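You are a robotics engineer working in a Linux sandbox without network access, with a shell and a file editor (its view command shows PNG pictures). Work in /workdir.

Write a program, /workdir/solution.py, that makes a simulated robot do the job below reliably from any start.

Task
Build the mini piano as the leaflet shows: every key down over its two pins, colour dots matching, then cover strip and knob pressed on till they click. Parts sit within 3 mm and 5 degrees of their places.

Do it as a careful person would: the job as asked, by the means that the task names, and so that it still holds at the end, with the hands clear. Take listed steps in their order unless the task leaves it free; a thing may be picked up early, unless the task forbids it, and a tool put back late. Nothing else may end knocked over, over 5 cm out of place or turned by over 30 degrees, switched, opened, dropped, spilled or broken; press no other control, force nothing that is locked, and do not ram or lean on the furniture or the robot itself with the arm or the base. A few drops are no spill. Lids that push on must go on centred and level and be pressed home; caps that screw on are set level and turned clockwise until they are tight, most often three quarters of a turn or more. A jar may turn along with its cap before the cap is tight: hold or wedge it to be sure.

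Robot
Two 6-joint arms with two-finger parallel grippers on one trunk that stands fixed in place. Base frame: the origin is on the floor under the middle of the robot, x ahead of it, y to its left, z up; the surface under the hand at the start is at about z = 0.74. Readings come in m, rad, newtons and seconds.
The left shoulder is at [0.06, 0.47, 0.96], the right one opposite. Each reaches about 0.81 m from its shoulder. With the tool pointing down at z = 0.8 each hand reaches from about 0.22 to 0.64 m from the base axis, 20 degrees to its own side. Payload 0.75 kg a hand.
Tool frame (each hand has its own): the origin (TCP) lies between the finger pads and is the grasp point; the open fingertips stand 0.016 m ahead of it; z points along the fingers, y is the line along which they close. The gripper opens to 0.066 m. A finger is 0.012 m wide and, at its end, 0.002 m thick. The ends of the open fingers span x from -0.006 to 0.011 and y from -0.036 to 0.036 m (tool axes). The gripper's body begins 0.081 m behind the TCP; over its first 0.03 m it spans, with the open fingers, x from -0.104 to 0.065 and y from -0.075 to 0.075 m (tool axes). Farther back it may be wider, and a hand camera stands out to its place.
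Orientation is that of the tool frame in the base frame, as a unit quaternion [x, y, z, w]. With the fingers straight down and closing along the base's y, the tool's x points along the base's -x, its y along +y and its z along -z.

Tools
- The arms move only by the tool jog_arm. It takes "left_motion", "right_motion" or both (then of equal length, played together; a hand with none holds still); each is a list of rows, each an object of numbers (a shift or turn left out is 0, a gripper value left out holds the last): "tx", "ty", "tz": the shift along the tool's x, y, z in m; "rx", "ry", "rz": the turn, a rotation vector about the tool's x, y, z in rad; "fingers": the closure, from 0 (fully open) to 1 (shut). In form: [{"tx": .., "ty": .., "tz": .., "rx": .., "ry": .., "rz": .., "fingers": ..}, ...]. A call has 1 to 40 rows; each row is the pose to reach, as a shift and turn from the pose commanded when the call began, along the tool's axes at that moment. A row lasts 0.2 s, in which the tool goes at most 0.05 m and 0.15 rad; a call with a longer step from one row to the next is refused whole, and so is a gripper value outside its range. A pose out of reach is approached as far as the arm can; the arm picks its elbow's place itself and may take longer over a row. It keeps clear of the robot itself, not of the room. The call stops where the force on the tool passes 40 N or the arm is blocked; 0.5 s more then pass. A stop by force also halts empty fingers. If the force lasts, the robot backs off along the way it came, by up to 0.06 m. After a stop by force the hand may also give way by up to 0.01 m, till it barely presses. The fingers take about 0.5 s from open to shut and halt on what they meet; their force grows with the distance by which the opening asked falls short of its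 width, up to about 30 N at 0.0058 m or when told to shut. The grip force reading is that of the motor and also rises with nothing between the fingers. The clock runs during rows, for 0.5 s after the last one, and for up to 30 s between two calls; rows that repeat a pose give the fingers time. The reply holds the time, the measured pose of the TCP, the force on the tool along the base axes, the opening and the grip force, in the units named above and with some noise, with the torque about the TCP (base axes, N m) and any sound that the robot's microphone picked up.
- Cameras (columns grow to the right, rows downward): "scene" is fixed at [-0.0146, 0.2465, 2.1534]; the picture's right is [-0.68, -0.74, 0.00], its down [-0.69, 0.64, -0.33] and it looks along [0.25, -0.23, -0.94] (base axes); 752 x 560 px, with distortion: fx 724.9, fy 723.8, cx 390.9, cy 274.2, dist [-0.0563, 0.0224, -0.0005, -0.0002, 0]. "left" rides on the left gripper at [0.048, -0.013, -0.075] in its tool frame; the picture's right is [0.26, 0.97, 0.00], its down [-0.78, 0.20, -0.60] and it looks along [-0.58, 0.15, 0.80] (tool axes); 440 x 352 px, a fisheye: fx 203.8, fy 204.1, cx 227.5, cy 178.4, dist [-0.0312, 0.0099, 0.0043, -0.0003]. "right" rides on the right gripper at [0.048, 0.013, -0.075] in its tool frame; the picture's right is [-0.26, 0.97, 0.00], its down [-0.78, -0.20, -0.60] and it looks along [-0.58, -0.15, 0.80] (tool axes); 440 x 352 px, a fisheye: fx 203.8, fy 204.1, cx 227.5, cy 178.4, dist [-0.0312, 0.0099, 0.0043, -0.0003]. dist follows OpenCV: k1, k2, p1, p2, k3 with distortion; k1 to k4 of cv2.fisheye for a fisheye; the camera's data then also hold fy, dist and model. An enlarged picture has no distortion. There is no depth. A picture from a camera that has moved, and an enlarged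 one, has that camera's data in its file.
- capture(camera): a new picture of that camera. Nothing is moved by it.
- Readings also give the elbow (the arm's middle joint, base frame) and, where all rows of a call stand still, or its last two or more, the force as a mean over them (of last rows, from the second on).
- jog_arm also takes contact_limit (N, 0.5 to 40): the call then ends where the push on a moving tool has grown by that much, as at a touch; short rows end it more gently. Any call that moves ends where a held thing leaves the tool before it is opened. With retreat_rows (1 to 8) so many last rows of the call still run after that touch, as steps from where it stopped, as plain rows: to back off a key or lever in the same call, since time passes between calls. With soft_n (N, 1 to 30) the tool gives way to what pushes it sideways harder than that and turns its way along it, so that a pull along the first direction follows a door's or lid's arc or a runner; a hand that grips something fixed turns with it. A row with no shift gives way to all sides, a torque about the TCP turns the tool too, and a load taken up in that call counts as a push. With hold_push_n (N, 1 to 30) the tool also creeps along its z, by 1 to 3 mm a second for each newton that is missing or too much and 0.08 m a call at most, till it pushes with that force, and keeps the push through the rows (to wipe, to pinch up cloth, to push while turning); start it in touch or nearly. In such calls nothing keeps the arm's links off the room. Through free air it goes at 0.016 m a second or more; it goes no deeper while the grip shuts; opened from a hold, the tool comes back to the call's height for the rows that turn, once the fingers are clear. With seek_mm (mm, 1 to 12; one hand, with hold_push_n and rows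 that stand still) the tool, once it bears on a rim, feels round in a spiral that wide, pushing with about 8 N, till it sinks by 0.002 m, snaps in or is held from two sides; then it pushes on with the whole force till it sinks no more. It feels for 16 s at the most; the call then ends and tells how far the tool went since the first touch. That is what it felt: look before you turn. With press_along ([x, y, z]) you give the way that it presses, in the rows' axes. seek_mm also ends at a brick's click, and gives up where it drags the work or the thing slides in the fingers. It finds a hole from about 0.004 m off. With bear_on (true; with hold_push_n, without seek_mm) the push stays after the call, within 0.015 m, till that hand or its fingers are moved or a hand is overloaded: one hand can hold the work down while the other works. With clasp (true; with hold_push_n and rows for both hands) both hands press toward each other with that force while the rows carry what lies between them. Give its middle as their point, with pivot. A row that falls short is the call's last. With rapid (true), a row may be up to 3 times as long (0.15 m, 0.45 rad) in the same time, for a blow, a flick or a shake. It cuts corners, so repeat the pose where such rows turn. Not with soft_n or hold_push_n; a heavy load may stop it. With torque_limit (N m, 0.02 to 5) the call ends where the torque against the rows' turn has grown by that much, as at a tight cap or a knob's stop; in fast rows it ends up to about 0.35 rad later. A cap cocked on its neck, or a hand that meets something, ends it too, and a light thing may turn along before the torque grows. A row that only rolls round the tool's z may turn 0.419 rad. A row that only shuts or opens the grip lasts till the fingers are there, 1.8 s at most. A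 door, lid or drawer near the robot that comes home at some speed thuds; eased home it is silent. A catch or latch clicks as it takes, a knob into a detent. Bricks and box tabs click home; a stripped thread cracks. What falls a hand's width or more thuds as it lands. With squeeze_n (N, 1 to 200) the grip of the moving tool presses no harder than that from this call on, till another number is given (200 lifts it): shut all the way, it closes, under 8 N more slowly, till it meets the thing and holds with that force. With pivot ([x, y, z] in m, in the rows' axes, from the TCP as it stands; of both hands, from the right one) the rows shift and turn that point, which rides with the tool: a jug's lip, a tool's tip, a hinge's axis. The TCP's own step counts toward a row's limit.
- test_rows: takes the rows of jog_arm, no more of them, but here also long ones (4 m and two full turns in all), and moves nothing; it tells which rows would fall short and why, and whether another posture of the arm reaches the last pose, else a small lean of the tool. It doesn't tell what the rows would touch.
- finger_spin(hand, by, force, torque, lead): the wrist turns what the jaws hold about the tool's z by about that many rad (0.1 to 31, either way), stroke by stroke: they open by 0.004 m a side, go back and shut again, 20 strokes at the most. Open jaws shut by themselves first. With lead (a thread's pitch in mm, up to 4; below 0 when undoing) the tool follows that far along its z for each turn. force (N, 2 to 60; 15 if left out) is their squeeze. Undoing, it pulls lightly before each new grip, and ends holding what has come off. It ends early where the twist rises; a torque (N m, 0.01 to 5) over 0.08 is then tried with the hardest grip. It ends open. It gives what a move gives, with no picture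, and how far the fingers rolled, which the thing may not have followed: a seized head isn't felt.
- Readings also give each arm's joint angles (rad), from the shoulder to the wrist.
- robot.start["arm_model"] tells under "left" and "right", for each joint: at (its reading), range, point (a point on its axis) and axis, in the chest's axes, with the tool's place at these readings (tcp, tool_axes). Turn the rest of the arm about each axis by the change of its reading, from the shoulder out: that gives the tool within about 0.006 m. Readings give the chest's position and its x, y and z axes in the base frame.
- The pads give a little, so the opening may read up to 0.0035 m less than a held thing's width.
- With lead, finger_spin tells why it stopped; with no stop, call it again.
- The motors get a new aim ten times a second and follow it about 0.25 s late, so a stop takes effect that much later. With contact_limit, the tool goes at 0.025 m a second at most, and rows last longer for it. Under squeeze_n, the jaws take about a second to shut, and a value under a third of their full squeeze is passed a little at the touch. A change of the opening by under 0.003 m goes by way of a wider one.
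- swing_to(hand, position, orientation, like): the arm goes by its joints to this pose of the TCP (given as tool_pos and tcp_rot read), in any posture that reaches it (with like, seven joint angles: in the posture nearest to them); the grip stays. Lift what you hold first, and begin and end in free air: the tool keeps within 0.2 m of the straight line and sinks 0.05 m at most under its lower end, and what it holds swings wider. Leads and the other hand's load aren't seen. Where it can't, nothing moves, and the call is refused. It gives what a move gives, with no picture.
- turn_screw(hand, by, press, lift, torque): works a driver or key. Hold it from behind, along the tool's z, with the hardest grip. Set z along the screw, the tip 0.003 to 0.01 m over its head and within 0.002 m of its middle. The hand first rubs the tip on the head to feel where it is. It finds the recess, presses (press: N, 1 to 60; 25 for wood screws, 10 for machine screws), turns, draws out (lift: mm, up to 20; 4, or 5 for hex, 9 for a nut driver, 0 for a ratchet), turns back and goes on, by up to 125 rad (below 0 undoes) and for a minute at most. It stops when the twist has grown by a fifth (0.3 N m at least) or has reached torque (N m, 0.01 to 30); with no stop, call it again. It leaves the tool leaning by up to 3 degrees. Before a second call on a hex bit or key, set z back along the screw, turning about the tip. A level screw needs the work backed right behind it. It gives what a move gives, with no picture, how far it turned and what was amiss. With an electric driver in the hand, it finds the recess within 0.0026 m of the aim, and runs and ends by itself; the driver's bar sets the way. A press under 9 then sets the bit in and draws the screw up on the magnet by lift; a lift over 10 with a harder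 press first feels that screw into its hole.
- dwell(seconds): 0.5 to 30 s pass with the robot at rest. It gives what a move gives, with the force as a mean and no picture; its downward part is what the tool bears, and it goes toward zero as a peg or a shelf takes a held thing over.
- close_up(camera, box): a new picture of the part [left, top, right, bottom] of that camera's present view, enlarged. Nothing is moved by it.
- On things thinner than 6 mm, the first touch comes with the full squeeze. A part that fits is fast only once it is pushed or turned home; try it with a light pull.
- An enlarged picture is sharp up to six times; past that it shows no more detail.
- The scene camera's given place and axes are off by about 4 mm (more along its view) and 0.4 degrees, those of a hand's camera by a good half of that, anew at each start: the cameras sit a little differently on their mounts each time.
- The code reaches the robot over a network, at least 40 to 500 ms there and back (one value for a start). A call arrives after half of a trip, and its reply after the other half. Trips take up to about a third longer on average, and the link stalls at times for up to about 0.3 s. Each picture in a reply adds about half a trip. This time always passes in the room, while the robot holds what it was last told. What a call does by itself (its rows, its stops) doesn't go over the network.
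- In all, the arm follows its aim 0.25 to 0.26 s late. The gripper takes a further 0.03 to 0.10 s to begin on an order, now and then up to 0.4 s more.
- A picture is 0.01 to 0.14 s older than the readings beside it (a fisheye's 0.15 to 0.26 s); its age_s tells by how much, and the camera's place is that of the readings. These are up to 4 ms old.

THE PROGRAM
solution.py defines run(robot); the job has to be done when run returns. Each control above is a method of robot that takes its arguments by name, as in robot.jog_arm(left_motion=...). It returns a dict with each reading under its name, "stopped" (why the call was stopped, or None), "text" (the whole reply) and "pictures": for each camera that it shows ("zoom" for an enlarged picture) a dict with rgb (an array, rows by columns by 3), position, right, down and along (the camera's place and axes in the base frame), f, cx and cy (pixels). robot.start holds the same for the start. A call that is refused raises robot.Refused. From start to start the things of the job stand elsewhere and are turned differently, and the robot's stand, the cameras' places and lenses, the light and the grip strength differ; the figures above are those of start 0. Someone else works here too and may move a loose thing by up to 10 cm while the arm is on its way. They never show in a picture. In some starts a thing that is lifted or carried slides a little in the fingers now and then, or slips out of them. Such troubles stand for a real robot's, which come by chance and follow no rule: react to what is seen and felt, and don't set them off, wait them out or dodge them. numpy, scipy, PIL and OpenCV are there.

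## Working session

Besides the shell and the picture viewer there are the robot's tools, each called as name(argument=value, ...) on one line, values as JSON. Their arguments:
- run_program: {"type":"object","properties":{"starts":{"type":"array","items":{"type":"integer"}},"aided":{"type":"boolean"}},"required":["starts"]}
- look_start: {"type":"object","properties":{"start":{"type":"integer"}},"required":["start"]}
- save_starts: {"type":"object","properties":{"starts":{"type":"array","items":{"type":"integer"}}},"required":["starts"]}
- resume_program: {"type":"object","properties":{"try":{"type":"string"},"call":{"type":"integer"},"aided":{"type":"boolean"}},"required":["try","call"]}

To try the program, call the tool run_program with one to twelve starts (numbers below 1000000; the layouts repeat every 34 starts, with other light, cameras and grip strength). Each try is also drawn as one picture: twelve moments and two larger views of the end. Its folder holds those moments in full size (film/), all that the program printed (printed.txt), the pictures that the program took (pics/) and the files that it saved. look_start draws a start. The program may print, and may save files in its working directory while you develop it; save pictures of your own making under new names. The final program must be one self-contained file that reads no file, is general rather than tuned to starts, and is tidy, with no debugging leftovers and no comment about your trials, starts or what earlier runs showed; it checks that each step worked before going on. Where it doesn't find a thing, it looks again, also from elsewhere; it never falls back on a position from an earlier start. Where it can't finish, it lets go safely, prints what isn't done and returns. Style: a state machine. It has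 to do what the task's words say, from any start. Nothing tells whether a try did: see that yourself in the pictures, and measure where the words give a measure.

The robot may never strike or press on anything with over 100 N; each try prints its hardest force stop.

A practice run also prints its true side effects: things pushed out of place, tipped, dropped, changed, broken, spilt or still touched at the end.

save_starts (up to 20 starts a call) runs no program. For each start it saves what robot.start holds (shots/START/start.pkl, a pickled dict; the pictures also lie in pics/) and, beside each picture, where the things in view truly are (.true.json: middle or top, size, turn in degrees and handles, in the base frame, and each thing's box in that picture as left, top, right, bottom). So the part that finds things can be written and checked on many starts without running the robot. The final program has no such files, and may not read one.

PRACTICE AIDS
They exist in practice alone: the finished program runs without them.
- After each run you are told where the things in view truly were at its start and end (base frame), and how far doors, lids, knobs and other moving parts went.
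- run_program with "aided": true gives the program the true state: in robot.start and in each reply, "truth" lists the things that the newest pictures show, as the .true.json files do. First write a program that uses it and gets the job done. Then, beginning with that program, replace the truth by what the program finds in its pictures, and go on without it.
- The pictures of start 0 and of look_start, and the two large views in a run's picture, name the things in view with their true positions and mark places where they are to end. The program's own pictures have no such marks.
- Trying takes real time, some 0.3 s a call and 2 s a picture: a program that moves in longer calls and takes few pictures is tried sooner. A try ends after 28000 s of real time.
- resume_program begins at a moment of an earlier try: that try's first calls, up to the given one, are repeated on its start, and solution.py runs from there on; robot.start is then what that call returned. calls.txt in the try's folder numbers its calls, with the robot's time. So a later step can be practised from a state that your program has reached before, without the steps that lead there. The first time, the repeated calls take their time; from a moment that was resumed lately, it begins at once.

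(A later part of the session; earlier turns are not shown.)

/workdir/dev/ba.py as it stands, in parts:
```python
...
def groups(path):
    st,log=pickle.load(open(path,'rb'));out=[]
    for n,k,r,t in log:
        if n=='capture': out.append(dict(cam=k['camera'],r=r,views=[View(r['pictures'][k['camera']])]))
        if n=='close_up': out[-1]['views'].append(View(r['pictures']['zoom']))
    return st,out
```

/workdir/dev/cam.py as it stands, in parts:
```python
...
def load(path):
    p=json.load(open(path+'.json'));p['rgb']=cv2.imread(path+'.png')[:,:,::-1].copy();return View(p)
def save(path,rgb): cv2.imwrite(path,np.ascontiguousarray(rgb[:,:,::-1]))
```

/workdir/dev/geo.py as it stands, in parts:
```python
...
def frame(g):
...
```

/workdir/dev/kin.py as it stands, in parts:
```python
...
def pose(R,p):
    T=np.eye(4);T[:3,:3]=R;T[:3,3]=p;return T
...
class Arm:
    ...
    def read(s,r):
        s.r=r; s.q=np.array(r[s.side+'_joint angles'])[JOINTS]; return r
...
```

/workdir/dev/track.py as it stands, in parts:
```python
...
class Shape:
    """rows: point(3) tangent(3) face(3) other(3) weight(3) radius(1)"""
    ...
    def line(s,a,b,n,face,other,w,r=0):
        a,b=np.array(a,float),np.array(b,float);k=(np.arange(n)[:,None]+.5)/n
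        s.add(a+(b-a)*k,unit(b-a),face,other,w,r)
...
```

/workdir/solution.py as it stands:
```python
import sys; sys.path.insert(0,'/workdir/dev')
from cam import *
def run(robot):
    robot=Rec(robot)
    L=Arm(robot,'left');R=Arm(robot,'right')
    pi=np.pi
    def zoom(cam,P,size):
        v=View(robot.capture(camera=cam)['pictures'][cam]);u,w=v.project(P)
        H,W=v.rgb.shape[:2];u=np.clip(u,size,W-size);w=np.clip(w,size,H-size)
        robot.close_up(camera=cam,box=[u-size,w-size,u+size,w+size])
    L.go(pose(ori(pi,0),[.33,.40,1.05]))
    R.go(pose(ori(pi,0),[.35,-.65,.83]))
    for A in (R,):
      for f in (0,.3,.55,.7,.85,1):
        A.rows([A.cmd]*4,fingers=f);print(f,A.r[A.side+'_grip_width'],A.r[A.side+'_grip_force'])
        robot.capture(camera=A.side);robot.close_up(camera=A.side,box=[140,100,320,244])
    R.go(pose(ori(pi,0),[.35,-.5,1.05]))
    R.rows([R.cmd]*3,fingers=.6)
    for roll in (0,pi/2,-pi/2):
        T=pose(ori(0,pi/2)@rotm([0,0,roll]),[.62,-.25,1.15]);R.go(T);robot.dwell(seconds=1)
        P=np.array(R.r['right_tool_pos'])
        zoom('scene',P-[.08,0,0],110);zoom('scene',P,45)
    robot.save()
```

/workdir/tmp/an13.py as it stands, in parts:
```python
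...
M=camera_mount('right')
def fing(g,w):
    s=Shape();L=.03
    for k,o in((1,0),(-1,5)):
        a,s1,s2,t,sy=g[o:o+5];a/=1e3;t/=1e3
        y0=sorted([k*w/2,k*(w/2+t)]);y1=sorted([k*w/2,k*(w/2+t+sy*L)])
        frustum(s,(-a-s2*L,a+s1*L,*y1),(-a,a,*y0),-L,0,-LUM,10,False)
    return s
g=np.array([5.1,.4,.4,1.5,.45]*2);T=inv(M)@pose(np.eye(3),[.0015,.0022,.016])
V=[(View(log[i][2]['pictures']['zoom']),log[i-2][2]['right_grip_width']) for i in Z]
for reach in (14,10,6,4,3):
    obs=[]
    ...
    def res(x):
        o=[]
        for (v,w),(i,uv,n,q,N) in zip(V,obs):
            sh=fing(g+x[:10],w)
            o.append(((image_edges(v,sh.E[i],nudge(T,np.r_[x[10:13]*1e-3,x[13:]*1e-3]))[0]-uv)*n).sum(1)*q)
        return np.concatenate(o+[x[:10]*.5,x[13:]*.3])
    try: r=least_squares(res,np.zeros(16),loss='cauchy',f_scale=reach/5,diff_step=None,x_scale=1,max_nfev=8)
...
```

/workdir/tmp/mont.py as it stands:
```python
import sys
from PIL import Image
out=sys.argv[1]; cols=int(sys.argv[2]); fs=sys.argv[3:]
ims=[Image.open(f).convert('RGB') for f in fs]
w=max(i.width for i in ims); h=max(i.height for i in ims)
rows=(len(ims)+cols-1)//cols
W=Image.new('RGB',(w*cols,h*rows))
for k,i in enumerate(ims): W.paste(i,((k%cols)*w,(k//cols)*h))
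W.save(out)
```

View /workdir/tmp/a.png

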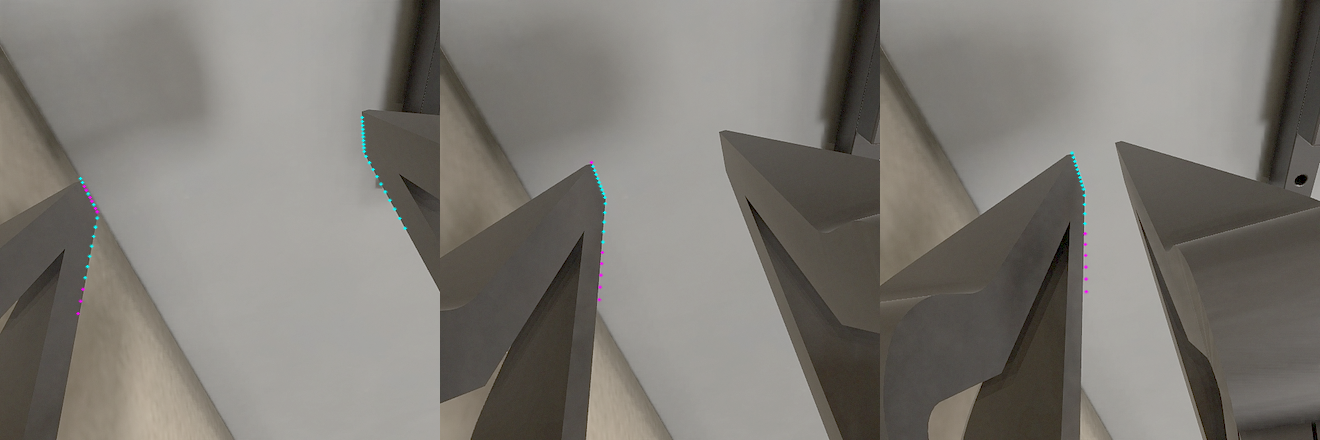

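```bash
cd /workdir; python3 - <<'E'
s=open('tmp/an13.py').read()
a=s.index('def fing');b=s.index('V=[')
s=s[:a]+'''def fing(g,w):
    s=Shape();L=.02
    for k,o in((1,0),(-1,5)):
        a,s2,si,t,sy=g[o:o+5];a/=1e3;t/=1e3;a=g[0]/1e3
        for p,q in (((-a-s2*L,w/2+si*L,-L),(-a,w/2,0)),((-a,w/2,0),(a,w/2,0)),((a,w/2+t,0),(a+.4*L,w/2+t+sy*L,-L))):
            p,q=np.array(p)*[1,k,1],np.array(q)*[1,k,1]
            s.line(*((p,q)[::-k]),10,0,0,-LUM)
    return s
g=np.array([5.1,.4,.0,1.5,.45]*2);T=inv(M)@pose(np.eye(3),[.0015,.0022,.016])
'''+s[b:]
s=s.replace("x[13:]*.3","x[13:]*3")
open('tmp/an13.py','w').write(s)
E
python3 tmp/an13.py
```

```text
[4.97 0.37 0.11 1.49 0.39 5.1  0.37 0.1  1.49 0.42] [ 1.37  2.29 15.96] [-0.  0. -0.] 0.3457381426757912
[ 4.77  0.32  0.1   6.14 -0.88  5.1   0.35  0.09  4.53 -1.74] [ 1.09  2.3  16.49] [-0.02  0.01 -0.08] 0.22471799918464408
[ 4.39  0.33  0.1   6.   -1.02  5.1   0.35  0.09  4.6  -1.67] [ 0.69  2.3  16.35] [-0.04  0.01 -0.09] 0.09103081938115015
[ 4.51  0.33  0.1   5.97 -0.62  5.1   0.35  0.09  4.6  -2.31] [ 0.8   2.3  16.23] [-0.03  0.01 -0.09] 0.11094187950752532
[ 4.39  0.33  0.1   5.97 -0.62  5.1   0.35  0.09  4.6  -2.88] [ 0.65  2.3  16.23] [-0.03  0.01 -0.1 ] 0.10180466774074087
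```

View /workdir/tmp/a.png

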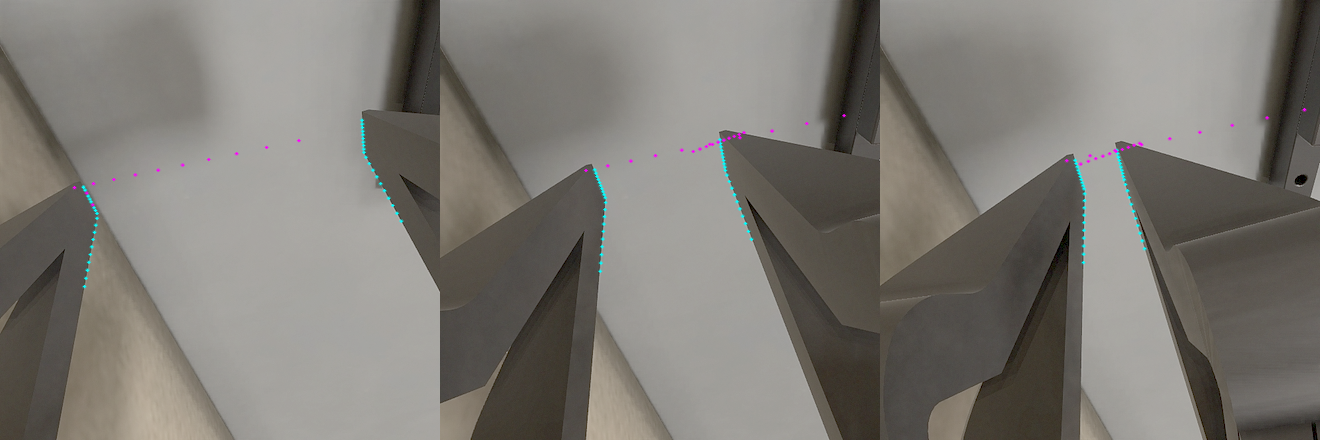

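```bash
cd /workdir; python3 - <<'E'
s=open('tmp/an13.py').read()
s=s.replace("(a+.4*L,w/2+t+sy*L,-L)","(a+sy*L,w/2+t+.47*L,-L)").replace("np.array([5.1,.4,.0,1.5,.45]*2)","np.array([5.1,.34,.1,1.,.25]*2)").replace("a/=1e3;t/=1e3;","a/=1e3;t=.0008;")
open('tmp/an13.py','w').write(s)
E
python3 tmp/an13.py
```

```text
[5.14 0.32 0.09 1.   0.21 5.1  0.34 0.09 1.   0.18] [ 1.45  2.31 16.57] [ 0.01  0.   -0.17] 0.25888706752830104
[5.14 0.33 0.1  1.   0.21 5.1  0.35 0.09 1.   0.18] [ 1.47  2.31 16.53] [ 0.02 -0.   -0.33] 0.27919263927000254
[5.18 0.33 0.1  1.   0.21 5.1  0.35 0.09 1.   0.18] [ 1.5   2.31 16.35] [ 0.07 -0.   -0.49] 0.22623989146275986
[5.21 0.33 0.1  1.   0.21 5.1  0.35 0.1  1.   0.18] [ 1.51  2.31 16.26] [ 0.12 -0.   -0.62] 0.22405666766221108
[5.21 0.33 0.1  1.   0.21 5.1  0.35 0.09 1.   0.18] [ 1.5   2.31 16.26] [ 0.16 -0.01 -0.73] 0.21546352289857254
```

View /workdir/tmp/a.png

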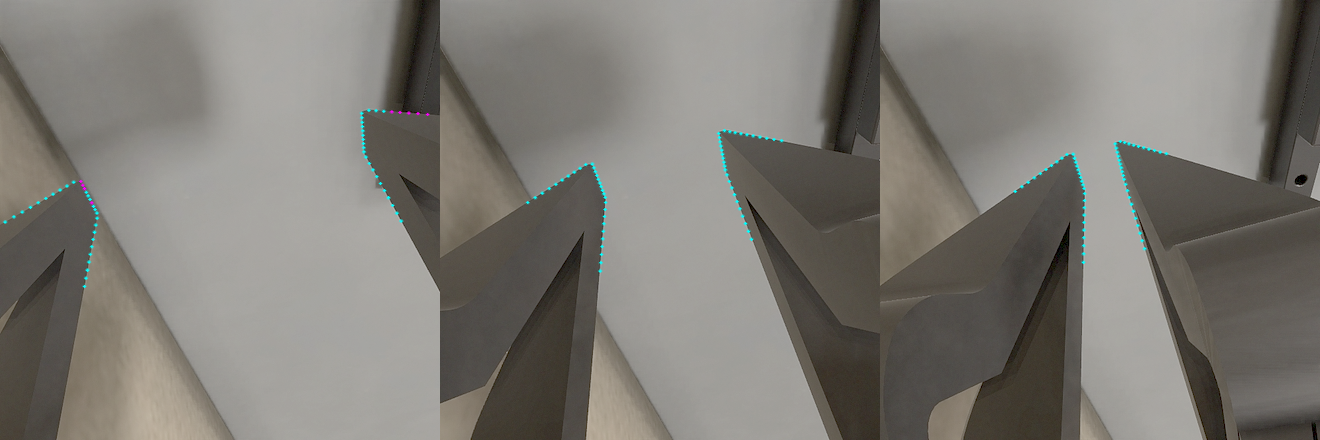

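```bash
cd /workdir
python3 - <<'E'
import sys; sys.path.insert(0,'dev')
from ba import *
st,gs=groups('runs/006_start4/log.pkl')
ims=[(255*(g['views'][1].rgb/255)**.6).astype(np.uint8) for g in gs[24:30]]
print([i.shape for i in ims])
save('tmp/a.png',np.vstack([np.hstack(ims[:3]),np.hstack(ims[3:])]))
E
python3 tmp/mont.py tmp/b.png 2 runs/003_start4/pics/0{13,15,16,12}_zoom.png
```

```text
[(440, 440, 3), (440, 440, 3), (440, 440, 3), (440, 440, 3), (440, 440, 3), (440, 440, 3)]
```

View /workdir/tmp/a.png

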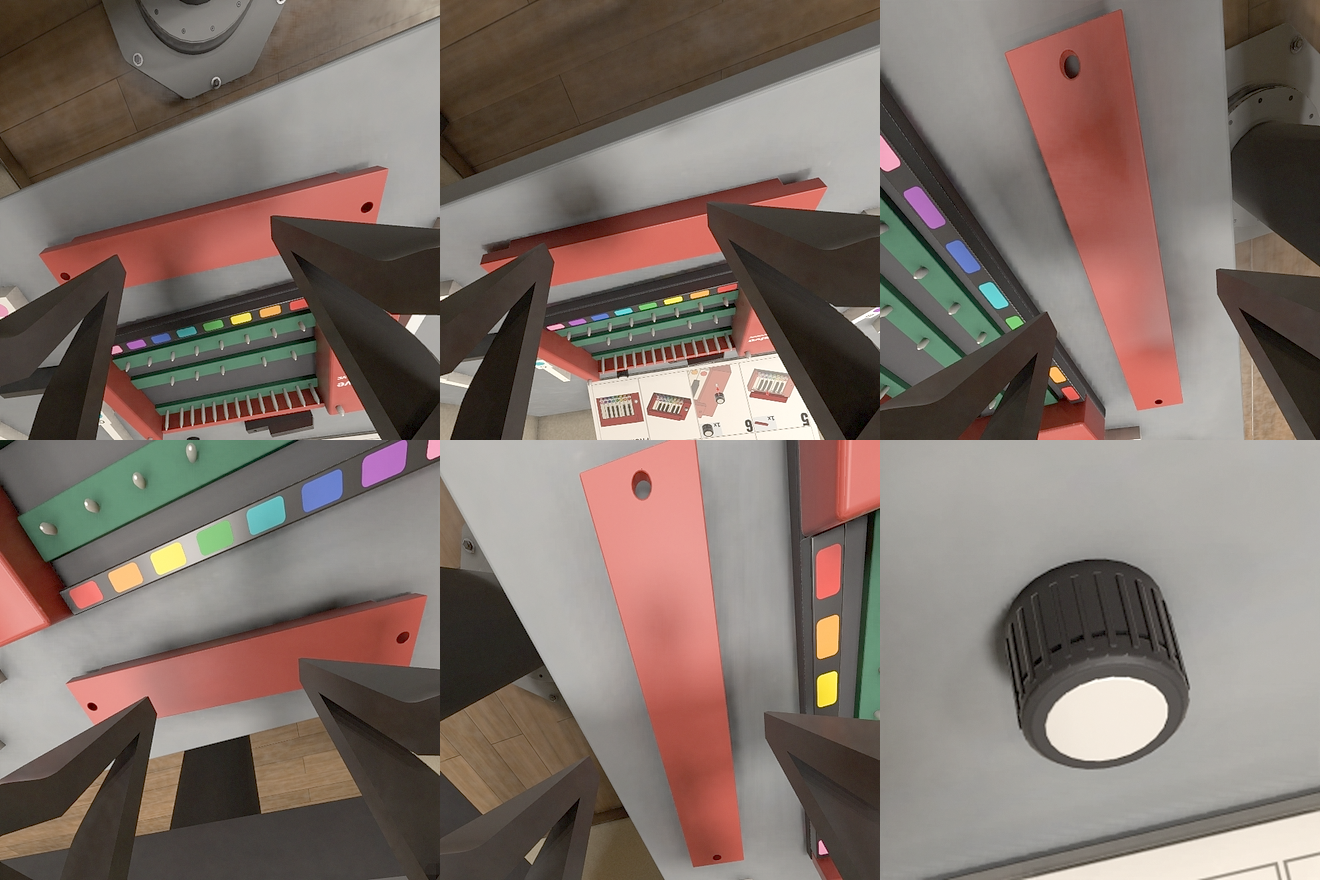

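```bash
cd /workdir; python3 - <<'E'
import sys; sys.path.insert(0,'dev')
from ba import *
st,gs=groups('runs/006_start4/log.pkl')
f=lambda v,b,s:cv2.resize((255*(v.rgb[b[1]:b[3],b[0]:b[2]]/255)**.5).astype(np.uint8),None,fx=s,fy=s,interpolation=cv2.INTER_CUBIC)
a=f(gs[25]['views'][1],(280,160,400,230),5);b=f(gs[27]['views'][1],(315,135,435,205),5)
c=f(gs[24]['views'][1],(280,150,400,220),5);d=f(gs[27]['views'][1],(55,205,175,275),5)
save('tmp/a.png',np.vstack([np.hstack([a,b]),np.hstack([c,d])]))
E
python3 - <<'E'
import json,glob
for n in range(34):
    t=json.load(open(f'/workdir/shots/{n}/pics/000_scene.true.json'))['things']
    print([round(x['yaw']) for x in t if x['name'].startswith('cover')],end=' ')
E
```

```text
[-87] [-82] [-100] [-89] [-95] [-94] [-94] [-82] [97] [-92] [88] [-87] [-95] [-80] [-81] [99] [-89] [91] [-97] [-88] [84] [-85] [-82] [-84] [-89] [-85] [-87] [-78] [-80] [-87] [-90] [-85] [-93] [98] 
```

View /workdir/tmp/a.png

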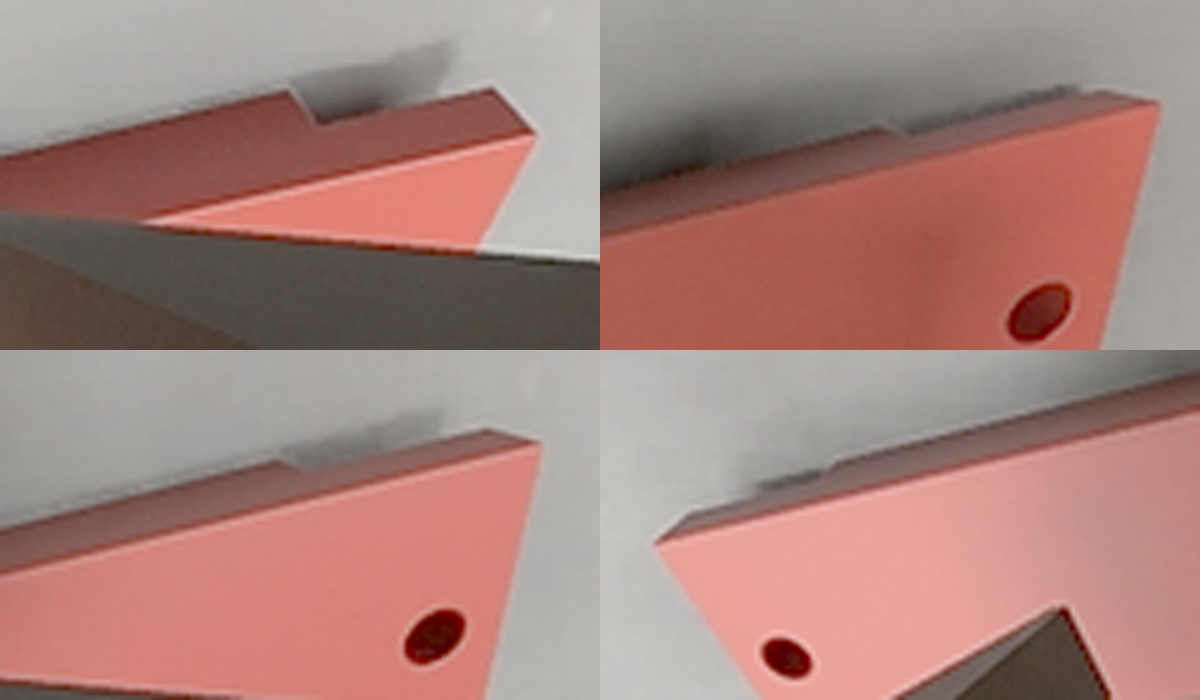

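```bash
cd /workdir
mkdir -p src tails; cat > build.py <<'E'
import sys,glob
parts=[open(f).read().strip('\n') for f in sorted(glob.glob('/workdir/src/*.py'))]
text='\n\n\n'.join(parts)+'\n'
open('/workdir/dev/lib.py','w').write(text)
for t in sys.argv[1:]: text+='\n\n'+open(t).read()
open('/workdir/solution.py','w').write(text)
compile(text,'solution.py','exec')
E
cat > src/10_math.py <<'E'
"""Builds the mini piano: black keys, white keys, cover strip, knob.

The scene camera finds the parts. The hand cameras measure them, and the frame,
by fitting outline models. Lengths are in metres and angles in radians.
"""
import cv2
import numpy as np
from scipy.spatial import ConvexHull

MM = 0.001
TABLE_Z = 0.74
UP = np.array([0.0, 0.0, 1.0])


# ---------------------------------------------------------------- poses

def unit(v):
    return v / (np.linalg.norm(v, axis=-1, keepdims=True) + 1e-12)


def wrap(angle):
    return (angle + np.pi) % (2 * np.pi) - np.pi


def turn_matrix(vector):
    return cv2.Rodrigues(np.array(vector, float))[0]


def turn_vector(matrix):
    skew = (matrix - matrix.T)[[2, 0, 1], [1, 2, 0]] / 2
    if np.trace(matrix) > 2.9999:
        return skew
    return cv2.Rodrigues(np.ascontiguousarray(matrix))[0].ravel()


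def about(axis, angle):
    """Rotation matrices about a coordinate axis, for one angle or many."""
    angle = np.asarray(angle, float)
    i, j = (axis + 1) % 3, (axis + 2) % 3
    R = np.zeros(angle.shape + (3, 3))
    R[..., axis, axis] = 1
    R[..., i, i] = R[..., j, j] = np.cos(angle)
    R[..., j, i] = np.sin(angle)
    R[..., i, j] = -R[..., j, i]
    return R


def pose(R, position=(0, 0, 0)):
    T = np.zeros(np.broadcast_shapes(np.shape(R)[:-2], np.shape(position)[:-1]) + (4, 4))
    T[..., :3, :3], T[..., :3, 3], T[..., 3, 3] = R, position, 1
    return T


def shift(x=0.0, y=0.0, z=0.0):
    return pose(np.eye(3), (x, y, z))


def upright(x, y, yaw, z=TABLE_Z):
    return pose(about(2, yaw), np.stack(np.broadcast_arrays(x, y, z), -1))


def hand_down(position, yaw, lean=0.0):
    """Fingers down with the camera toward `yaw`; `lean` swings the tips that way."""
    return pose(about(2, yaw) @ about(1, -lean) @ about(0, np.pi), position)


def inverse(T):
    R = np.swapaxes(T[..., :3, :3], -1, -2)
    return pose(R, -(R @ T[..., :3, 3:])[..., 0])


def apply(T, points):
    return np.asarray(points, float) @ np.swapaxes(T[..., :3, :3], -1, -2) + (
        T[:3, 3] if T.ndim == 2 else T[..., None, :3, 3])


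def nudge(T, twist):
    return T @ pose(turn_matrix(twist[3:]), twist[:3])


def twist_between(A, B):
    """Shift and turn from A to B, along A's axes."""
    D = inverse(A) @ B
    return np.r_[D[:3, 3], turn_vector(D[:3, :3])]


def yaw_of(T):
    return np.arctan2(T[..., 1, 0], T[..., 0, 0])


def tilt_of(T):
    return np.arccos(np.clip(T[2, 2], -1, 1))


class Trouble(Exception):
    """A step did not work out."""
E
cat > src/50_arm.py <<'E'
# ---------------------------------------------------------------- arms

JOINTS = [0, 1, 3, 4, 5, 6]
UPPER_ARM = np.array([0.0595, 0.0, 0.3])
FOREARM = np.array([0.0, 0.0, 0.3])
WRIST_TO_TCP = 0.1998
TCP_TO_TIP = shift(0.002, 0.0, 0.016)
FULL_OPENING = 0.066
JOINT_STEP = np.array([0.09, 0.06, 0.07, 0.14, 0.14, 0.14])


def forward(q):
    """TCP pose relative to the shoulder."""
    q = np.moveaxis(np.asarray(q, float), -1, 0)
    upper = about(2, q[0]) @ about(1, q[1])
    fore = upper @ about(1, q[2])
    R = fore @ about(2, q[3]) @ about(1, q[4]) @ about(2, q[5])
    return pose(R, upper @ UPPER_ARM + fore @ FOREARM + R[..., 2] * WRIST_TO_TCP)


def backward(T):
    """Elbow-up joint angles for TCP poses relative to the shoulder; nan out of reach."""
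    x, y, z = np.moveaxis(T[..., :3, 3] - T[..., :3, 2] * WRIST_TO_TCP, -1, 0)
    a, b, crank = np.linalg.norm(UPPER_ARM), FOREARM[2], np.arctan2(UPPER_ARM[0], UPPER_ARM[2])
    with np.errstate(invalid='ignore'):
        bend = np.arccos((x * x + y * y + z * z - a * a - b * b) / (2 * a * b))
    q0 = np.arctan2(y, x)
    q1 = np.arctan2(np.hypot(x, y), z) - np.arctan2(b * np.sin(bend), a + b * np.cos(bend)) - crank
    q2 = bend + crank
    W = about(1, -q1 - q2) @ about(2, -q0) @ T[..., :3, :3]
    return np.stack([q0, q1, q2, np.arctan2(W[..., 1, 2], W[..., 0, 2]),
                     np.arccos(np.clip(W[..., 2, 2], -1, 1)),
                     np.arctan2(W[..., 2, 1], -W[..., 2, 0])], -1)


def joint_play(q):
    """Sag of the soft joints under gravity, and half the width of their dead band."""
    reach = np.hypot(*forward(q)[:2, 3])
    fore = reach - (about(1, q[1]) @ UPPER_ARM)[0]
    sag = np.array([0, 3 + 42 * reach, 13 - 35 * fore, 0, 3, 0])
    band = np.array([2.6, 11 + 20 * reach, 1 + 35 * fore, 3.3, 5, 5])
    return sag * 1e-3, band * 1e-3


class Arm:
    """One arm. Its poses are those of the point between the fingertips."""

    def __init__(self, robot, side):
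        self.robot, self.side = robot, side
        model = robot.start['arm_model'][side]
        chest = pose(np.array(robot.start['chest axes']).T, robot.start['chest position'])
        self.shoulder = chest @ shift(*model['point'][1])
        self.limits = np.array(model['range'])[JOINTS]
        self.errors = np.zeros(9)
        self.covariance = np.diag([0.025, 0.02, 0.02, 0.05, 0.04, 0.05, 0.008, 0.008, 0.004]) ** 2
        self.extra_lag = np.zeros((2, 6))
        self.read(robot.start)
        self.command = self.q.copy()

    def read(self, reply):
        self.reply = reply
        self.q = np.array(reply[self.side + '_joint angles'])[JOINTS]
        self.opening = reply[self.side + '_grip_width']

    def tip(self, q=None, errors=None):
        q = self.q if q is None else q
        errors = self.errors if errors is None else errors
        return shift(*errors[6:]) @ self.shoulder @ forward(q + errors[:6]) @ TCP_TO_TIP

    def solve(self, T):
        base = shift(*self.errors[6:]) @ self.shoulder
        q = backward(inverse(base) @ T @ inverse(TCP_TO_TIP)) - self.errors[:6]
        q[..., 5] = wrap(q[..., 5])
        return q

    def send(self, commands, **options):
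        """Plays joint commands, one a row. Returns whether they ran to their end."""
        origin = forward(self.command)
        names = ('tx', 'ty', 'tz', 'rx', 'ry', 'rz')
        rows = [dict(zip(names, twist_between(origin, forward(q)).tolist())) for q in commands]
        if 'opening' in options:
            rows[0]['fingers'] = float(np.clip(1 - options.pop('opening') / FULL_OPENING, 0, 1))
        self.read(self.robot.jog_arm(**{self.side + '_motion': rows}, **options))
        stopped = self.reply['stopped']
        self.command = self.q.copy() if stopped else np.array(commands[-1])
        return not stopped
E
cat > tails/rec.py <<'E'
import pickle,time
np.set_printoptions(precision=1,suppress=True,linewidth=200)
class Rec:
    def __init__(s,robot): s.robot=robot;s.log=[];s.start=robot.start;s.Refused=robot.Refused
    def __getattr__(s,n):
        def f(**k):
            r=getattr(s.robot,n)(**k); s.log.append((n,k,r)); return r
        return f
    def save(s,name='log.pkl'): pickle.dump((s.start,s.log),open(name,'wb'))
E
cat > tails/t1.py <<'E'
def run(robot):
    robot=Rec(robot);rng=np.random.default_rng(1);out=[]
    A=Arm(robot,'right');L=Arm(robot,'left')
    def big(A,T):
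        q=A.solve(T);n=int(np.max(abs(q-A.command)/JOINT_STEP)*1.6)+1;c=A.command.copy()
        P=[c+(q-c)*(i+1)/n for i in range(n)]
        for i in range(0,n,40): A.send(P[i:i+40])
    big(L,hand_down((.3,.45,1.0),np.pi))
    for P in ((.36,-.25,.87),(.42,-.05,.87)):
      T=hand_down(P,0,.35);big(A,T)
      for variant in range(4):
        for k in range(14):
            size=(.001,.003,.012)[k%3]
            q0=A.q.copy();D=A.tip();D[:3,3]+=rng.normal(size=3)*size+.3*(T[:3,3]-D[:3,3]);q=A.solve(nudge(D,np.r_[0,0,0,rng.normal(size=3)*size]))
            sag,band=joint_play(q);s=np.sign(q-q0)*(abs(q-q0)>.0008)
            n=int(np.max(abs(q-q0))/.008)+1
            rows=[q0+(q-q0)*i/n-sag+s*band for i in range(n+1)]
            if variant==0: rows+=[rows[-1]]
            if variant==1: rows+=[rows[-1]]*2+[q-sag]
            if variant==2: rows+=[rows[-1]]*5+[q-sag]
            if variant==3: rows=rows[:-1]+[q-sag+s*(band+.004)]*2+sum(([q-sag+s*(band+.003*(2-j))*(-1)**(j+1)*(1-.08*j)]*2 for j in range(5)),[])+[q-sag]
            A.send(rows);q1=A.q.copy();A.read(robot.dwell(seconds=1.5));q2=A.q.copy()
            out.append((variant,q0,q,q1,q2,A.command.copy(),s))
    pickle.dump(out,open('out.pkl','wb'))
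E
python3 build.py tails/rec.py tails/t1.py; python3 - <<'E'
import sys,pickle; sys.path.insert(0,'/workdir/dev')
from lib import *
np.set_printoptions(precision=2,suppress=True,linewidth=200)
class R: pass
for n in range(0,34,4):
    r=R();r.start=s=pickle.load(open(f'/workdir/shots/{n}/start.pkl','rb'))
    o=[]
    for side in('left','right'):
        A=Arm(r,side);at=np.array(s['arm_model'][side]['at'])[JOINTS];T=A.shoulder@forward(at);p=s['pictures'][side]
        M=inverse(T)@pose(np.c_[p['right'],p['down'],p['along']],p['position'])
        o+=[(T[:3,3]-s[side+'_tool_pos'])*1e3,abs(A.solve(A.tip())-A.q).max().round(6),M[:3,3]*1e3]
    print(s['chest position'],np.round(s['chest axes'],4).ravel()[[1,2,5]],*o)
print(M.round(4).tolist())
E
```

```text
[0.0001, -0.0, 0.9602] [0. 0. 0.] [  0.09 794.52   0.13] 0.0 [  48.79 -808.95  -64.89] [-0.08 -0.08  0.24] 0.0 [ 47.6   13.36 -75.01]
[0.0001, 0.0, 0.96] [0. 0. 0.] [  0.08 792.29  -0.08] 0.0 [  49.09 -806.59  -65.47] [-0.11 -0.08 -0.06] 0.0 [ 48.04  12.79 -75.05]
[0.0, 0.0001, 0.96] [0. 0. 0.] [ -0.12 603.53  -0.  ] 0.0 [  49.16 -617.17  -69.95] [-0.05 -0.04 -0.01] 0.0 [ 47.68  12.92 -75.17]
[-0.0001, 0.0, 0.9599] [0. 0. 0.] [ -0.38 548.9   -0.16] 0.0 [  48.65 -562.47  -70.22] [-0.14  0.06 -0.29] 0.0 [ 47.6   12.82 -75.28]
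[-0.0, -0.0001, 0.9599] [0. 0. 0.] [ -0.23 531.29  -0.25] 0.0 [  48.25 -544.8   -71.86] [-0.23 -0.3   0.08] 0.0 [ 47.36  13.01 -75.38]
[-0.0001, -0.0001, 0.96] [0. 0. 0.] [ -0.25 800.61  -0.13] 0.0 [  49.89 -814.28  -67.16] [-0.12 -0.29  0.14] 0.0 [ 47.78  13.2  -75.15]
[0.0001, 0.0001, 0.96] [0. 0. 0.] [  0.13 470.56  -0.02] 0.0 [  47.84 -484.11  -71.92] [-0.05  0.02 -0.22] 0.0 [ 47.52  12.46 -75.39]
[0.0001, 0.0, 0.96] [0. 0. 0.] [ -0.22 601.08   0.14] 0.0 [  49.16 -614.56  -70.01] [-0.08  0.05  0.2 ] 0.0 [ 47.28  12.84 -75.08]
[0.0001, 0.0, 0.9599] [0. 0. 0.] [ -0.23 662.41  -0.17] 0.0 [  48.02 -676.62  -68.69] [-0.14  0.13 -0.21] 0.0 [ 47.18  12.59 -75.25]
[[-0.2558, -0.7755, -0.5773, 0.0472], [0.9668, -0.2038, -0.1545, 0.0126], [0.0021, -0.5976, 0.8018, -0.0752], [0.0, 0.0, 0.0, 1.0]]
```

run_program(starts=[4,9])

```text
start 4: the program crashed; ended at 95 s after 35 calls; force stops 0; side effects: none; picture: runs/008_start4/film.png
truly, at the start (base frame, m): red-dot piano key middle [0.378, 0.11, 0.748], turned -91.0 degrees; orange-dot piano key middle [0.525, -0.488, 0.748], turned -89.0 degrees; yellow-dot piano key middle [0.601, 0.184, 0.748], turned 97.0 degrees; green-dot piano key middle [0.367, 0.181, 0.748], turned -75.0 degrees; teal-dot piano key middle [0.559, -0.331, 0.748], turned -99.0 degrees; blue-dot piano key middle [0.43, 0.041, 0.748], turned -100.0 degrees; purple-dot piano key middle [0.604, 0.115, 0.748], turned -109.0 degrees; pink-dot piano key middle [0.31, -0.352, 0.748], turned 170.0 degrees; black piano key middle [0.386, 0.265, 0.753], turned -87.0 degrees; black piano key middle [0.622, -0.103, 0.753], turned -172.0 degrees; black piano key middle [0.6, 0.289, 0.753], turned -81.0 degrees; black piano key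 middle [0.378, -0.544, 0.753], turned -104.0 degrees; black piano key middle [0.42, -0.336, 0.753], turned -8.0 degrees; cover strip middle [0.318, -0.122, 0.749], turned -95.0 degrees; volume knob middle [0.663, -0.242, 0.749], turned -80.0 degrees; piano frame middle [0.463, -0.132, 0.768], turned -90.0 degrees
truly, at the end (base frame, m): red-dot piano key middle [0.378, 0.11, 0.748], turned -91.0 degrees; orange-dot piano key middle [0.525, -0.488, 0.748], turned -89.0 degrees; yellow-dot piano key middle [0.601, 0.184, 0.748], turned 97.0 degrees; green-dot piano key middle [0.367, 0.181, 0.748], turned -75.0 degrees; teal-dot piano key middle [0.559, -0.331, 0.748], turned -99.0 degrees; blue-dot piano key middle [0.43, 0.041, 0.748], turned -100.0 degrees; purple-dot piano key middle [0.604, 0.115, 0.748], turned -109.0 degrees; pink-dot piano key middle [0.31, -0.352, 0.748], turned 170.0 degrees; black piano key middle [0.386, 0.265, 0.753], turned -87.0 degrees; black piano key middle [0.622, -0.103, 0.753], turned -172.0 degrees; black piano key middle [0.6, 0.289, 0.753], turned -81.0 degrees; black piano key middle [0.378, -0.544, 0.753], turned -104.0 degrees; black piano key middle [0.42, -0.336, 0.753], turned -8.0 degrees; cover strip middle [0.318, -0.122, 0.749], turned -95.0 degrees; volume knob middle [0.663, -0.242, 0.749], turned -80.0 degrees; piano frame middle [0.463, -0.132, 0.768], turned -90.0 degrees
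Traceback (most recent call last):
  File "solution.py", line 219, in run
    A.send(rows);q1=A.q.copy();A.read(robot.dwell(seconds=1.5));q2=A.q.copy()
    ~~~~~~^^^^^^
  File "solution.py", line 181, in send
    self.read(self.robot.jog_arm(**{self.side + '_motion': rows}, **options))
              ~~~~~~~~~~~~~~~~~~^^^^^^^^^^^^^^^^^^^^^^^^^^^^^^^^^^^^^^^^^^^^
  File "solution.py", line 193, in f
    r=getattr(s.robot,n)(**k); s.log.append((n,k,r)); return r
Refused: the rows must be a list of 1 to 40 entries

start 9: the program crashed; ended at 140 s after 53 calls; force stops 0; side effects: none; picture: runs/008_start9/film.png
truly, at the start (base frame, m): red-dot piano key middle [0.508, 0.359, 0.748], turned 95.0 degrees; orange-dot piano key middle [0.633, -0.229, 0.748], turned 30.0 degrees; yellow-dot piano key middle [0.593, 0.256, 0.748], turned -110.0 degrees; green-dot piano key middle [0.364, 0.274, 0.748], turned -104.0 degrees; teal-dot piano key middle [0.491, -0.448, 0.748], turned -142.0 degrees; blue-dot piano key middle [0.427, 0.081, 0.748], turned -95.0 degrees; purple-dot piano key middle [0.542, 0.138, 0.748], turned -91.0 degrees; pink-dot piano key middle [0.336, -0.246, 0.748], turned -87.0 degrees; black piano key middle [0.393, 0.159, 0.753], turned 110.0 degrees; black piano key middle [0.606, 0.041, 0.753], turned -74.0 degrees; black piano key middle [0.556, 0.18, 0.753], turned -80.0 degrees; black piano key middle [0.527, -0.277, 0.753], turned -159.0 degrees; black piano key middle [0.662, -0.359, 0.753], turned 119.0 degrees; cover strip middle [0.303, -0.051, 0.749], turned -92.0 degrees; volume knob middle [0.618, -0.125, 0.749], turned 172.0 degrees; piano frame middle [0.463, -0.082, 0.768], turned -90.0 degrees
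truly, at the end (base frame, m): red-dot piano key middle [0.508, 0.359, 0.748], turned 95.0 degrees; orange-dot piano key middle [0.633, -0.229, 0.748], turned 30.0 degrees; yellow-dot piano key middle [0.593, 0.256, 0.748], turned -110.0 degrees; green-dot piano key middle [0.364, 0.274, 0.748], turned -104.0 degrees; teal-dot piano key middle [0.491, -0.448, 0.748], turned -142.0 degrees; blue-dot piano key middle [0.427, 0.081, 0.748], turned -95.0 degrees; purple-dot piano key middle [0.542, 0.138, 0.748], turned -91.0 degrees; pink-dot piano key middle [0.336, -0.246, 0.748], turned -87.0 degrees; black piano key middle [0.393, 0.159, 0.753], turned 110.0 degrees; black piano key middle [0.606, 0.041, 0.753], turned -74.0 degrees; black piano key middle [0.556, 0.18, 0.753], turned -80.0 degrees; black piano key middle [0.527, -0.277, 0.753], turned -159.0 degrees; black piano key middle [0.662, -0.359, 0.753], turned 119.0 degrees; cover strip middle [0.303, -0.051, 0.749], turned -92.0 degrees; volume knob middle [0.618, -0.125, 0.749], turned 172.0 degrees; piano frame middle [0.463, -0.082, 0.768], turned -90.0 degrees
Traceback (most recent call last):
  File "solution.py", line 219, in run
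    A.send(rows);q1=A.q.copy();A.read(robot.dwell(seconds=1.5));q2=A.q.copy()
    ~~~~~~^^^^^^
  File "solution.py", line 181, in send
    self.read(self.robot.jog_arm(**{self.side + '_motion': rows}, **options))
              ~~~~~~~~~~~~~~~~~~^^^^^^^^^^^^^^^^^^^^^^^^^^^^^^^^^^^^^^^^^^^^
  File "solution.py", line 193, in f
    r=getattr(s.robot,n)(**k); s.log.append((n,k,r)); return r
Refused: the rows must be a list of 1 to 40 entries
```

```bash
cd /workdir; python3 - <<'E'
s=open('src/50_arm.py').read()
s=s.replace("""        self.limits = np.array(model['range'])[JOINTS]
""","""        self.limits = np.array(model['range'])[JOINTS]
        self.signs = np.array([model['axis'][0][2], 1] * 3).round()[[0, 1, 1, 0, 1, 0]]
""").replace("np.array(reply[self.side + '_joint angles'])[JOINTS]","np.array(reply[self.side + '_joint angles'])[JOINTS] * self.signs")
s=s.replace("""        self.signs = np.array([model['axis'][0][2], 1] * 3).round()[[0, 1, 1, 0, 1, 0]]
""","""        mirror = np.sign(model['axis'][0][2])
        self.signs = np.array([mirror, 1, 1, mirror, 1, mirror])
""")
open('src/50_arm.py','w').write(s)
E
python3 build.py tails/rec.py tails/t1.py; python3 - <<'E'
import sys,pickle; sys.path.insert(0,'/workdir/dev')
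from lib import *
from scipy.spatial.transform import Rotation as Rot
np.set_printoptions(precision=4,suppress=True,linewidth=200)
class R: pass
Ms={'left':[],'right':[]};E=[]
for n in range(0,34):
    r=R();r.start=s=pickle.load(open(f'/workdir/shots/{n}/start.pkl','rb'))
    for side in('left','right'):
        A=Arm(r,side);at=np.array(s['arm_model'][side]['at'])[JOINTS]*A.signs;T=shift(.06,A.shoulder[1,3].round(2),.96)@forward(at);p=s['pictures'][side]
        Ms[side].append(inverse(T)@pose(np.c_[p['right'],p['down'],p['along']],p['position']));E.append((T[:3,3]-s[side+'_tool_pos'])*1e3)
print(np.mean(E,0),np.std(E,0))
for k,M in Ms.items(): print(np.mean(M,0)[:3],np.std(M,0).max(),turn_vector(Rot.from_matrix(np.mean(M,0)[:3,:3]).as_matrix()))
E
```

```text
[-0.0715 -0.0395 -0.0477] [0.1081 0.1384 0.1139]
[[ 0.2569 -0.7751 -0.5773  0.0476]
 [ 0.9664  0.2063  0.1531 -0.0127]
 [ 0.0005 -0.5973  0.8021 -0.0755]] 0.0008153986263179207 [-0.5442 -0.4191  1.2632]
[[-0.2567 -0.7751 -0.5774  0.0475]
 [ 0.9665 -0.2058 -0.1534  0.0128]
 [ 0.     -0.5974  0.802  -0.0751]] 0.0008588078530840745 [-0.4486 -0.5834  1.7597]
```

run_program(starts=[4,9])

```text
start 4: the program crashed; ended at 99 s after 35 calls; force stops 0; side effects: none; picture: runs/009_start4/film.png
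truly, at the start (base frame, m): red-dot piano key middle [0.378, 0.11, 0.748], turned -91.0 degrees; orange-dot piano key middle [0.525, -0.488, 0.748], turned -89.0 degrees; yellow-dot piano key middle [0.601, 0.184, 0.748], turned 97.0 degrees; green-dot piano key middle [0.367, 0.181, 0.748], turned -75.0 degrees; teal-dot piano key middle [0.559, -0.331, 0.748], turned -99.0 degrees; blue-dot piano key middle [0.43, 0.041, 0.748], turned -100.0 degrees; purple-dot piano key middle [0.604, 0.115, 0.748], turned -109.0 degrees; pink-dot piano key middle [0.31, -0.352, 0.748], turned 170.0 degrees; black piano key middle [0.386, 0.265, 0.753], turned -87.0 degrees; black piano key middle [0.622, -0.103, 0.753], turned -172.0 degrees; black piano key middle [0.6, 0.289, 0.753], turned -81.0 degrees; black piano key middle [0.378, -0.544, 0.753], turned -104.0 degrees; black piano key middle [0.42, -0.336, 0.753], turned -8.0 degrees; cover strip middle [0.318, -0.122, 0.749], turned -95.0 degrees; volume knob middle [0.663, -0.242, 0.749], turned -80.0 degrees; piano frame middle [0.463, -0.132, 0.768], turned -90.0 degrees
truly, at the end (base frame, m): red-dot piano key middle [0.378, 0.11, 0.748], turned -91.0 degrees; orange-dot piano key middle [0.525, -0.488, 0.748], turned -89.0 degrees; yellow-dot piano key middle [0.601, 0.184, 0.748], turned 97.0 degrees; green-dot piano key middle [0.367, 0.181, 0.748], turned -75.0 degrees; teal-dot piano key middle [0.559, -0.331, 0.748], turned -99.0 degrees; blue-dot piano key middle [0.43, 0.041, 0.748], turned -100.0 degrees; purple-dot piano key middle [0.604, 0.115, 0.748], turned -109.0 degrees; pink-dot piano key middle [0.31, -0.352, 0.748], turned 170.0 degrees; black piano key middle [0.386, 0.265, 0.753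], turned -87.0 degrees; black piano key middle [0.622, -0.103, 0.753], turned -172.0 degrees; black piano key middle [0.6, 0.289, 0.753], turned -81.0 degrees; black piano key middle [0.378, -0.544, 0.753], turned -104.0 degrees; black piano key middle [0.42, -0.336, 0.753], turned -8.0 degrees; cover strip middle [0.318, -0.122, 0.749], turned -95.0 degrees; volume knob middle [0.663, -0.242, 0.749], turned -80.0 degrees; piano frame middle [0.463, -0.132, 0.768], turned -90.0 degrees
Traceback (most recent call last):
  File "solution.py", line 221, in run
    A.send(rows);q1=A.q.copy();A.read(robot.dwell(seconds=1.5));q2=A.q.copy()
    ~~~~~~^^^^^^
  File "solution.py", line 183, in send
    self.read(self.robot.jog_arm(**{self.side + '_motion': rows}, **options))
              ~~~~~~~~~~~~~~~~~~^^^^^^^^^^^^^^^^^^^^^^^^^^^^^^^^^^^^^^^^^^^^
  File "solution.py", line 195, in f
    r=getattr(s.robot,n)(**k); s.log.append((n,k,r)); return r
Refused: the rows must be a list of 1 to 40 entries

start 9: the program crashed; ended at 143 s after 53 calls; force stops 0; side effects: none; picture: runs/009_start9/film.png
truly, at the start (base frame, m): red-dot piano key middle [0.508, 0.359, 0.748], turned 95.0 degrees; orange-dot piano key middle [0.633, -0.229, 0.748], turned 30.0 degrees; yellow-dot piano key middle [0.593, 0.256, 0.748], turned -110.0 degrees; green-dot piano key middle [0.364, 0.274, 0.748], turned -104.0 degrees; teal-dot piano key middle [0.491, -0.448, 0.748], turned -142.0 degrees; blue-dot piano key middle [0.427, 0.081, 0.748], turned -95.0 degrees; purple-dot piano key middle [0.542, 0.138, 0.748], turned -91.0 degrees; pink-dot piano key middle [0.336, -0.246, 0.748], turned -87.0 degrees; black piano key middle [0.393, 0.159, 0.753], turned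 110.0 degrees; black piano key middle [0.606, 0.041, 0.753], turned -74.0 degrees; black piano key middle [0.556, 0.18, 0.753], turned -80.0 degrees; black piano key middle [0.527, -0.277, 0.753], turned -159.0 degrees; black piano key middle [0.662, -0.359, 0.753], turned 119.0 degrees; cover strip middle [0.303, -0.051, 0.749], turned -92.0 degrees; volume knob middle [0.618, -0.125, 0.749], turned 172.0 degrees; piano frame middle [0.463, -0.082, 0.768], turned -90.0 degrees
truly, at the end (base frame, m): red-dot piano key middle [0.508, 0.359, 0.748], turned 95.0 degrees; orange-dot piano key middle [0.633, -0.229, 0.748], turned 30.0 degrees; yellow-dot piano key middle [0.593, 0.256, 0.748], turned -110.0 degrees; green-dot piano key middle [0.364, 0.274, 0.748], turned -104.0 degrees; teal-dot piano key middle [0.491, -0.448, 0.748], turned -142.0 degrees; blue-dot piano key middle [0.427, 0.081, 0.748], turned -95.0 degrees; purple-dot piano key middle [0.542, 0.138, 0.748], turned -91.0 degrees; pink-dot piano key middle [0.336, -0.246, 0.748], turned -87.0 degrees; black piano key middle [0.393, 0.159, 0.753], turned 110.0 degrees; black piano key middle [0.606, 0.041, 0.753], turned -74.0 degrees; black piano key middle [0.556, 0.18, 0.753], turned -80.0 degrees; black piano key middle [0.527, -0.277, 0.753], turned -159.0 degrees; black piano key middle [0.662, -0.359, 0.753], turned 119.0 degrees; cover strip middle [0.303, -0.051, 0.749], turned -92.0 degrees; volume knob middle [0.618, -0.125, 0.749], turned 172.0 degrees; piano frame middle [0.463, -0.082, 0.768], turned -90.0 degrees
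Traceback (most recent call last):
  File "solution.py", line 221, in run
    A.send(rows);q1=A.q.copy();A.read(robot.dwell(seconds=1.5));q2=A.q.copy()
    ~~~~~~^^^^^^
  File "solution.py", line 183, in send
    self.read(self.robot.jog_arm(**{self.side + '_motion': rows}, **options))
              ~~~~~~~~~~~~~~~~~~^^^^^^^^^^^^^^^^^^^^^^^^^^^^^^^^^^^^^^^^^^^^
  File "solution.py", line 195, in f
    r=getattr(s.robot,n)(**k); s.log.append((n,k,r)); return r
Refused: the rows must be a list of 1 to 40 entries
```

```bash
cd /workdir; cat >> tails/rec.py <<'E'
def run(robot):
    robot=Rec(robot)
    try: test(robot)
    except Exception:
        import traceback; print(''.join(traceback.format_exc().splitlines(True)[-7:]))
    robot.save()
E
sed -i 's/def run(robot):/def test(robot):/; s/robot=Rec(robot);rng/rng/' tails/t1.py; sed -i 's/            A.send(rows);q1/            if len(rows)>40: print("long",q0,q); return\n            A.send(rows);q1/' tails/t1.py; python3 build.py tails/rec.py tails/t1.py
```

```text
(no output)
```

run_program(starts=[4])

```text
start 4: the program ran to its end; ended at 99 s after 34 calls; force stops 0; side effects: none; picture: runs/010_start4/film.png
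truly, at the start (base frame, m): red-dot piano key middle [0.378, 0.11, 0.748], turned -91.0 degrees; orange-dot piano key middle [0.525, -0.488, 0.748], turned -89.0 degrees; yellow-dot piano key middle [0.601, 0.184, 0.748], turned 97.0 degrees; green-dot piano key middle [0.367, 0.181, 0.748], turned -75.0 degrees; teal-dot piano key middle [0.559, -0.331, 0.748], turned -99.0 degrees; blue-dot piano key middle [0.43, 0.041, 0.748], turned -100.0 degrees; purple-dot piano key middle [0.604, 0.115, 0.748], turned -109.0 degrees; pink-dot piano key middle [0.31, -0.352, 0.748], turned 170.0 degrees; black piano key middle [0.386, 0.265, 0.753], turned -87.0 degrees; black piano key middle [0.622, -0.103, 0.753], turned -172.0 degrees; black piano key middle [0.6, 0.289, 0.753], turned -81.0 degrees; black piano key middle [0.378, -0.544, 0.753], turned -104.0 degrees; black piano key middle [0.42, -0.336, 0.753], turned -8.0 degrees; cover strip middle [0.318, -0.122, 0.749], turned -95.0 degrees; volume knob middle [0.663, -0.242, 0.749], turned -80.0 degrees; piano frame middle [0.463, -0.132, 0.768], turned -90.0 degrees
truly, at the end (base frame, m): red-dot piano key middle [0.378, 0.11, 0.748], turned -91.0 degrees; orange-dot piano key middle [0.525, -0.488, 0.748], turned -89.0 degrees; yellow-dot piano key middle [0.601, 0.184, 0.748], turned 97.0 degrees; green-dot piano key middle [0.367, 0.181, 0.748], turned -75.0 degrees; teal-dot piano key middle [0.559, -0.331, 0.748], turned -99.0 degrees; blue-dot piano key middle [0.43, 0.041, 0.748], turned -100.0 degrees; purple-dot piano key middle [0.604, 0.115, 0.748], turned -109.0 degrees; pink-dot piano key middle [0.31, -0.352, 0.748], turned 170.0 degrees; black piano key middle [0.386, 0.265, 0.753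], turned -87.0 degrees; black piano key middle [0.622, -0.103, 0.753], turned -172.0 degrees; black piano key middle [0.6, 0.289, 0.753], turned -81.0 degrees; black piano key middle [0.378, -0.544, 0.753], turned -104.0 degrees; black piano key middle [0.42, -0.336, 0.753], turned -8.0 degrees; cover strip middle [0.318, -0.122, 0.749], turned -95.0 degrees; volume knob middle [0.663, -0.242, 0.749], turned -80.0 degrees; piano frame middle [0.463, -0.132, 0.768], turned -90.0 degrees
long [ 0.8 -0.1  2.4 -1.   0.2 -1.4] [ 0.7 -0.   2.5 -1.4  0.2 -1. ]
```

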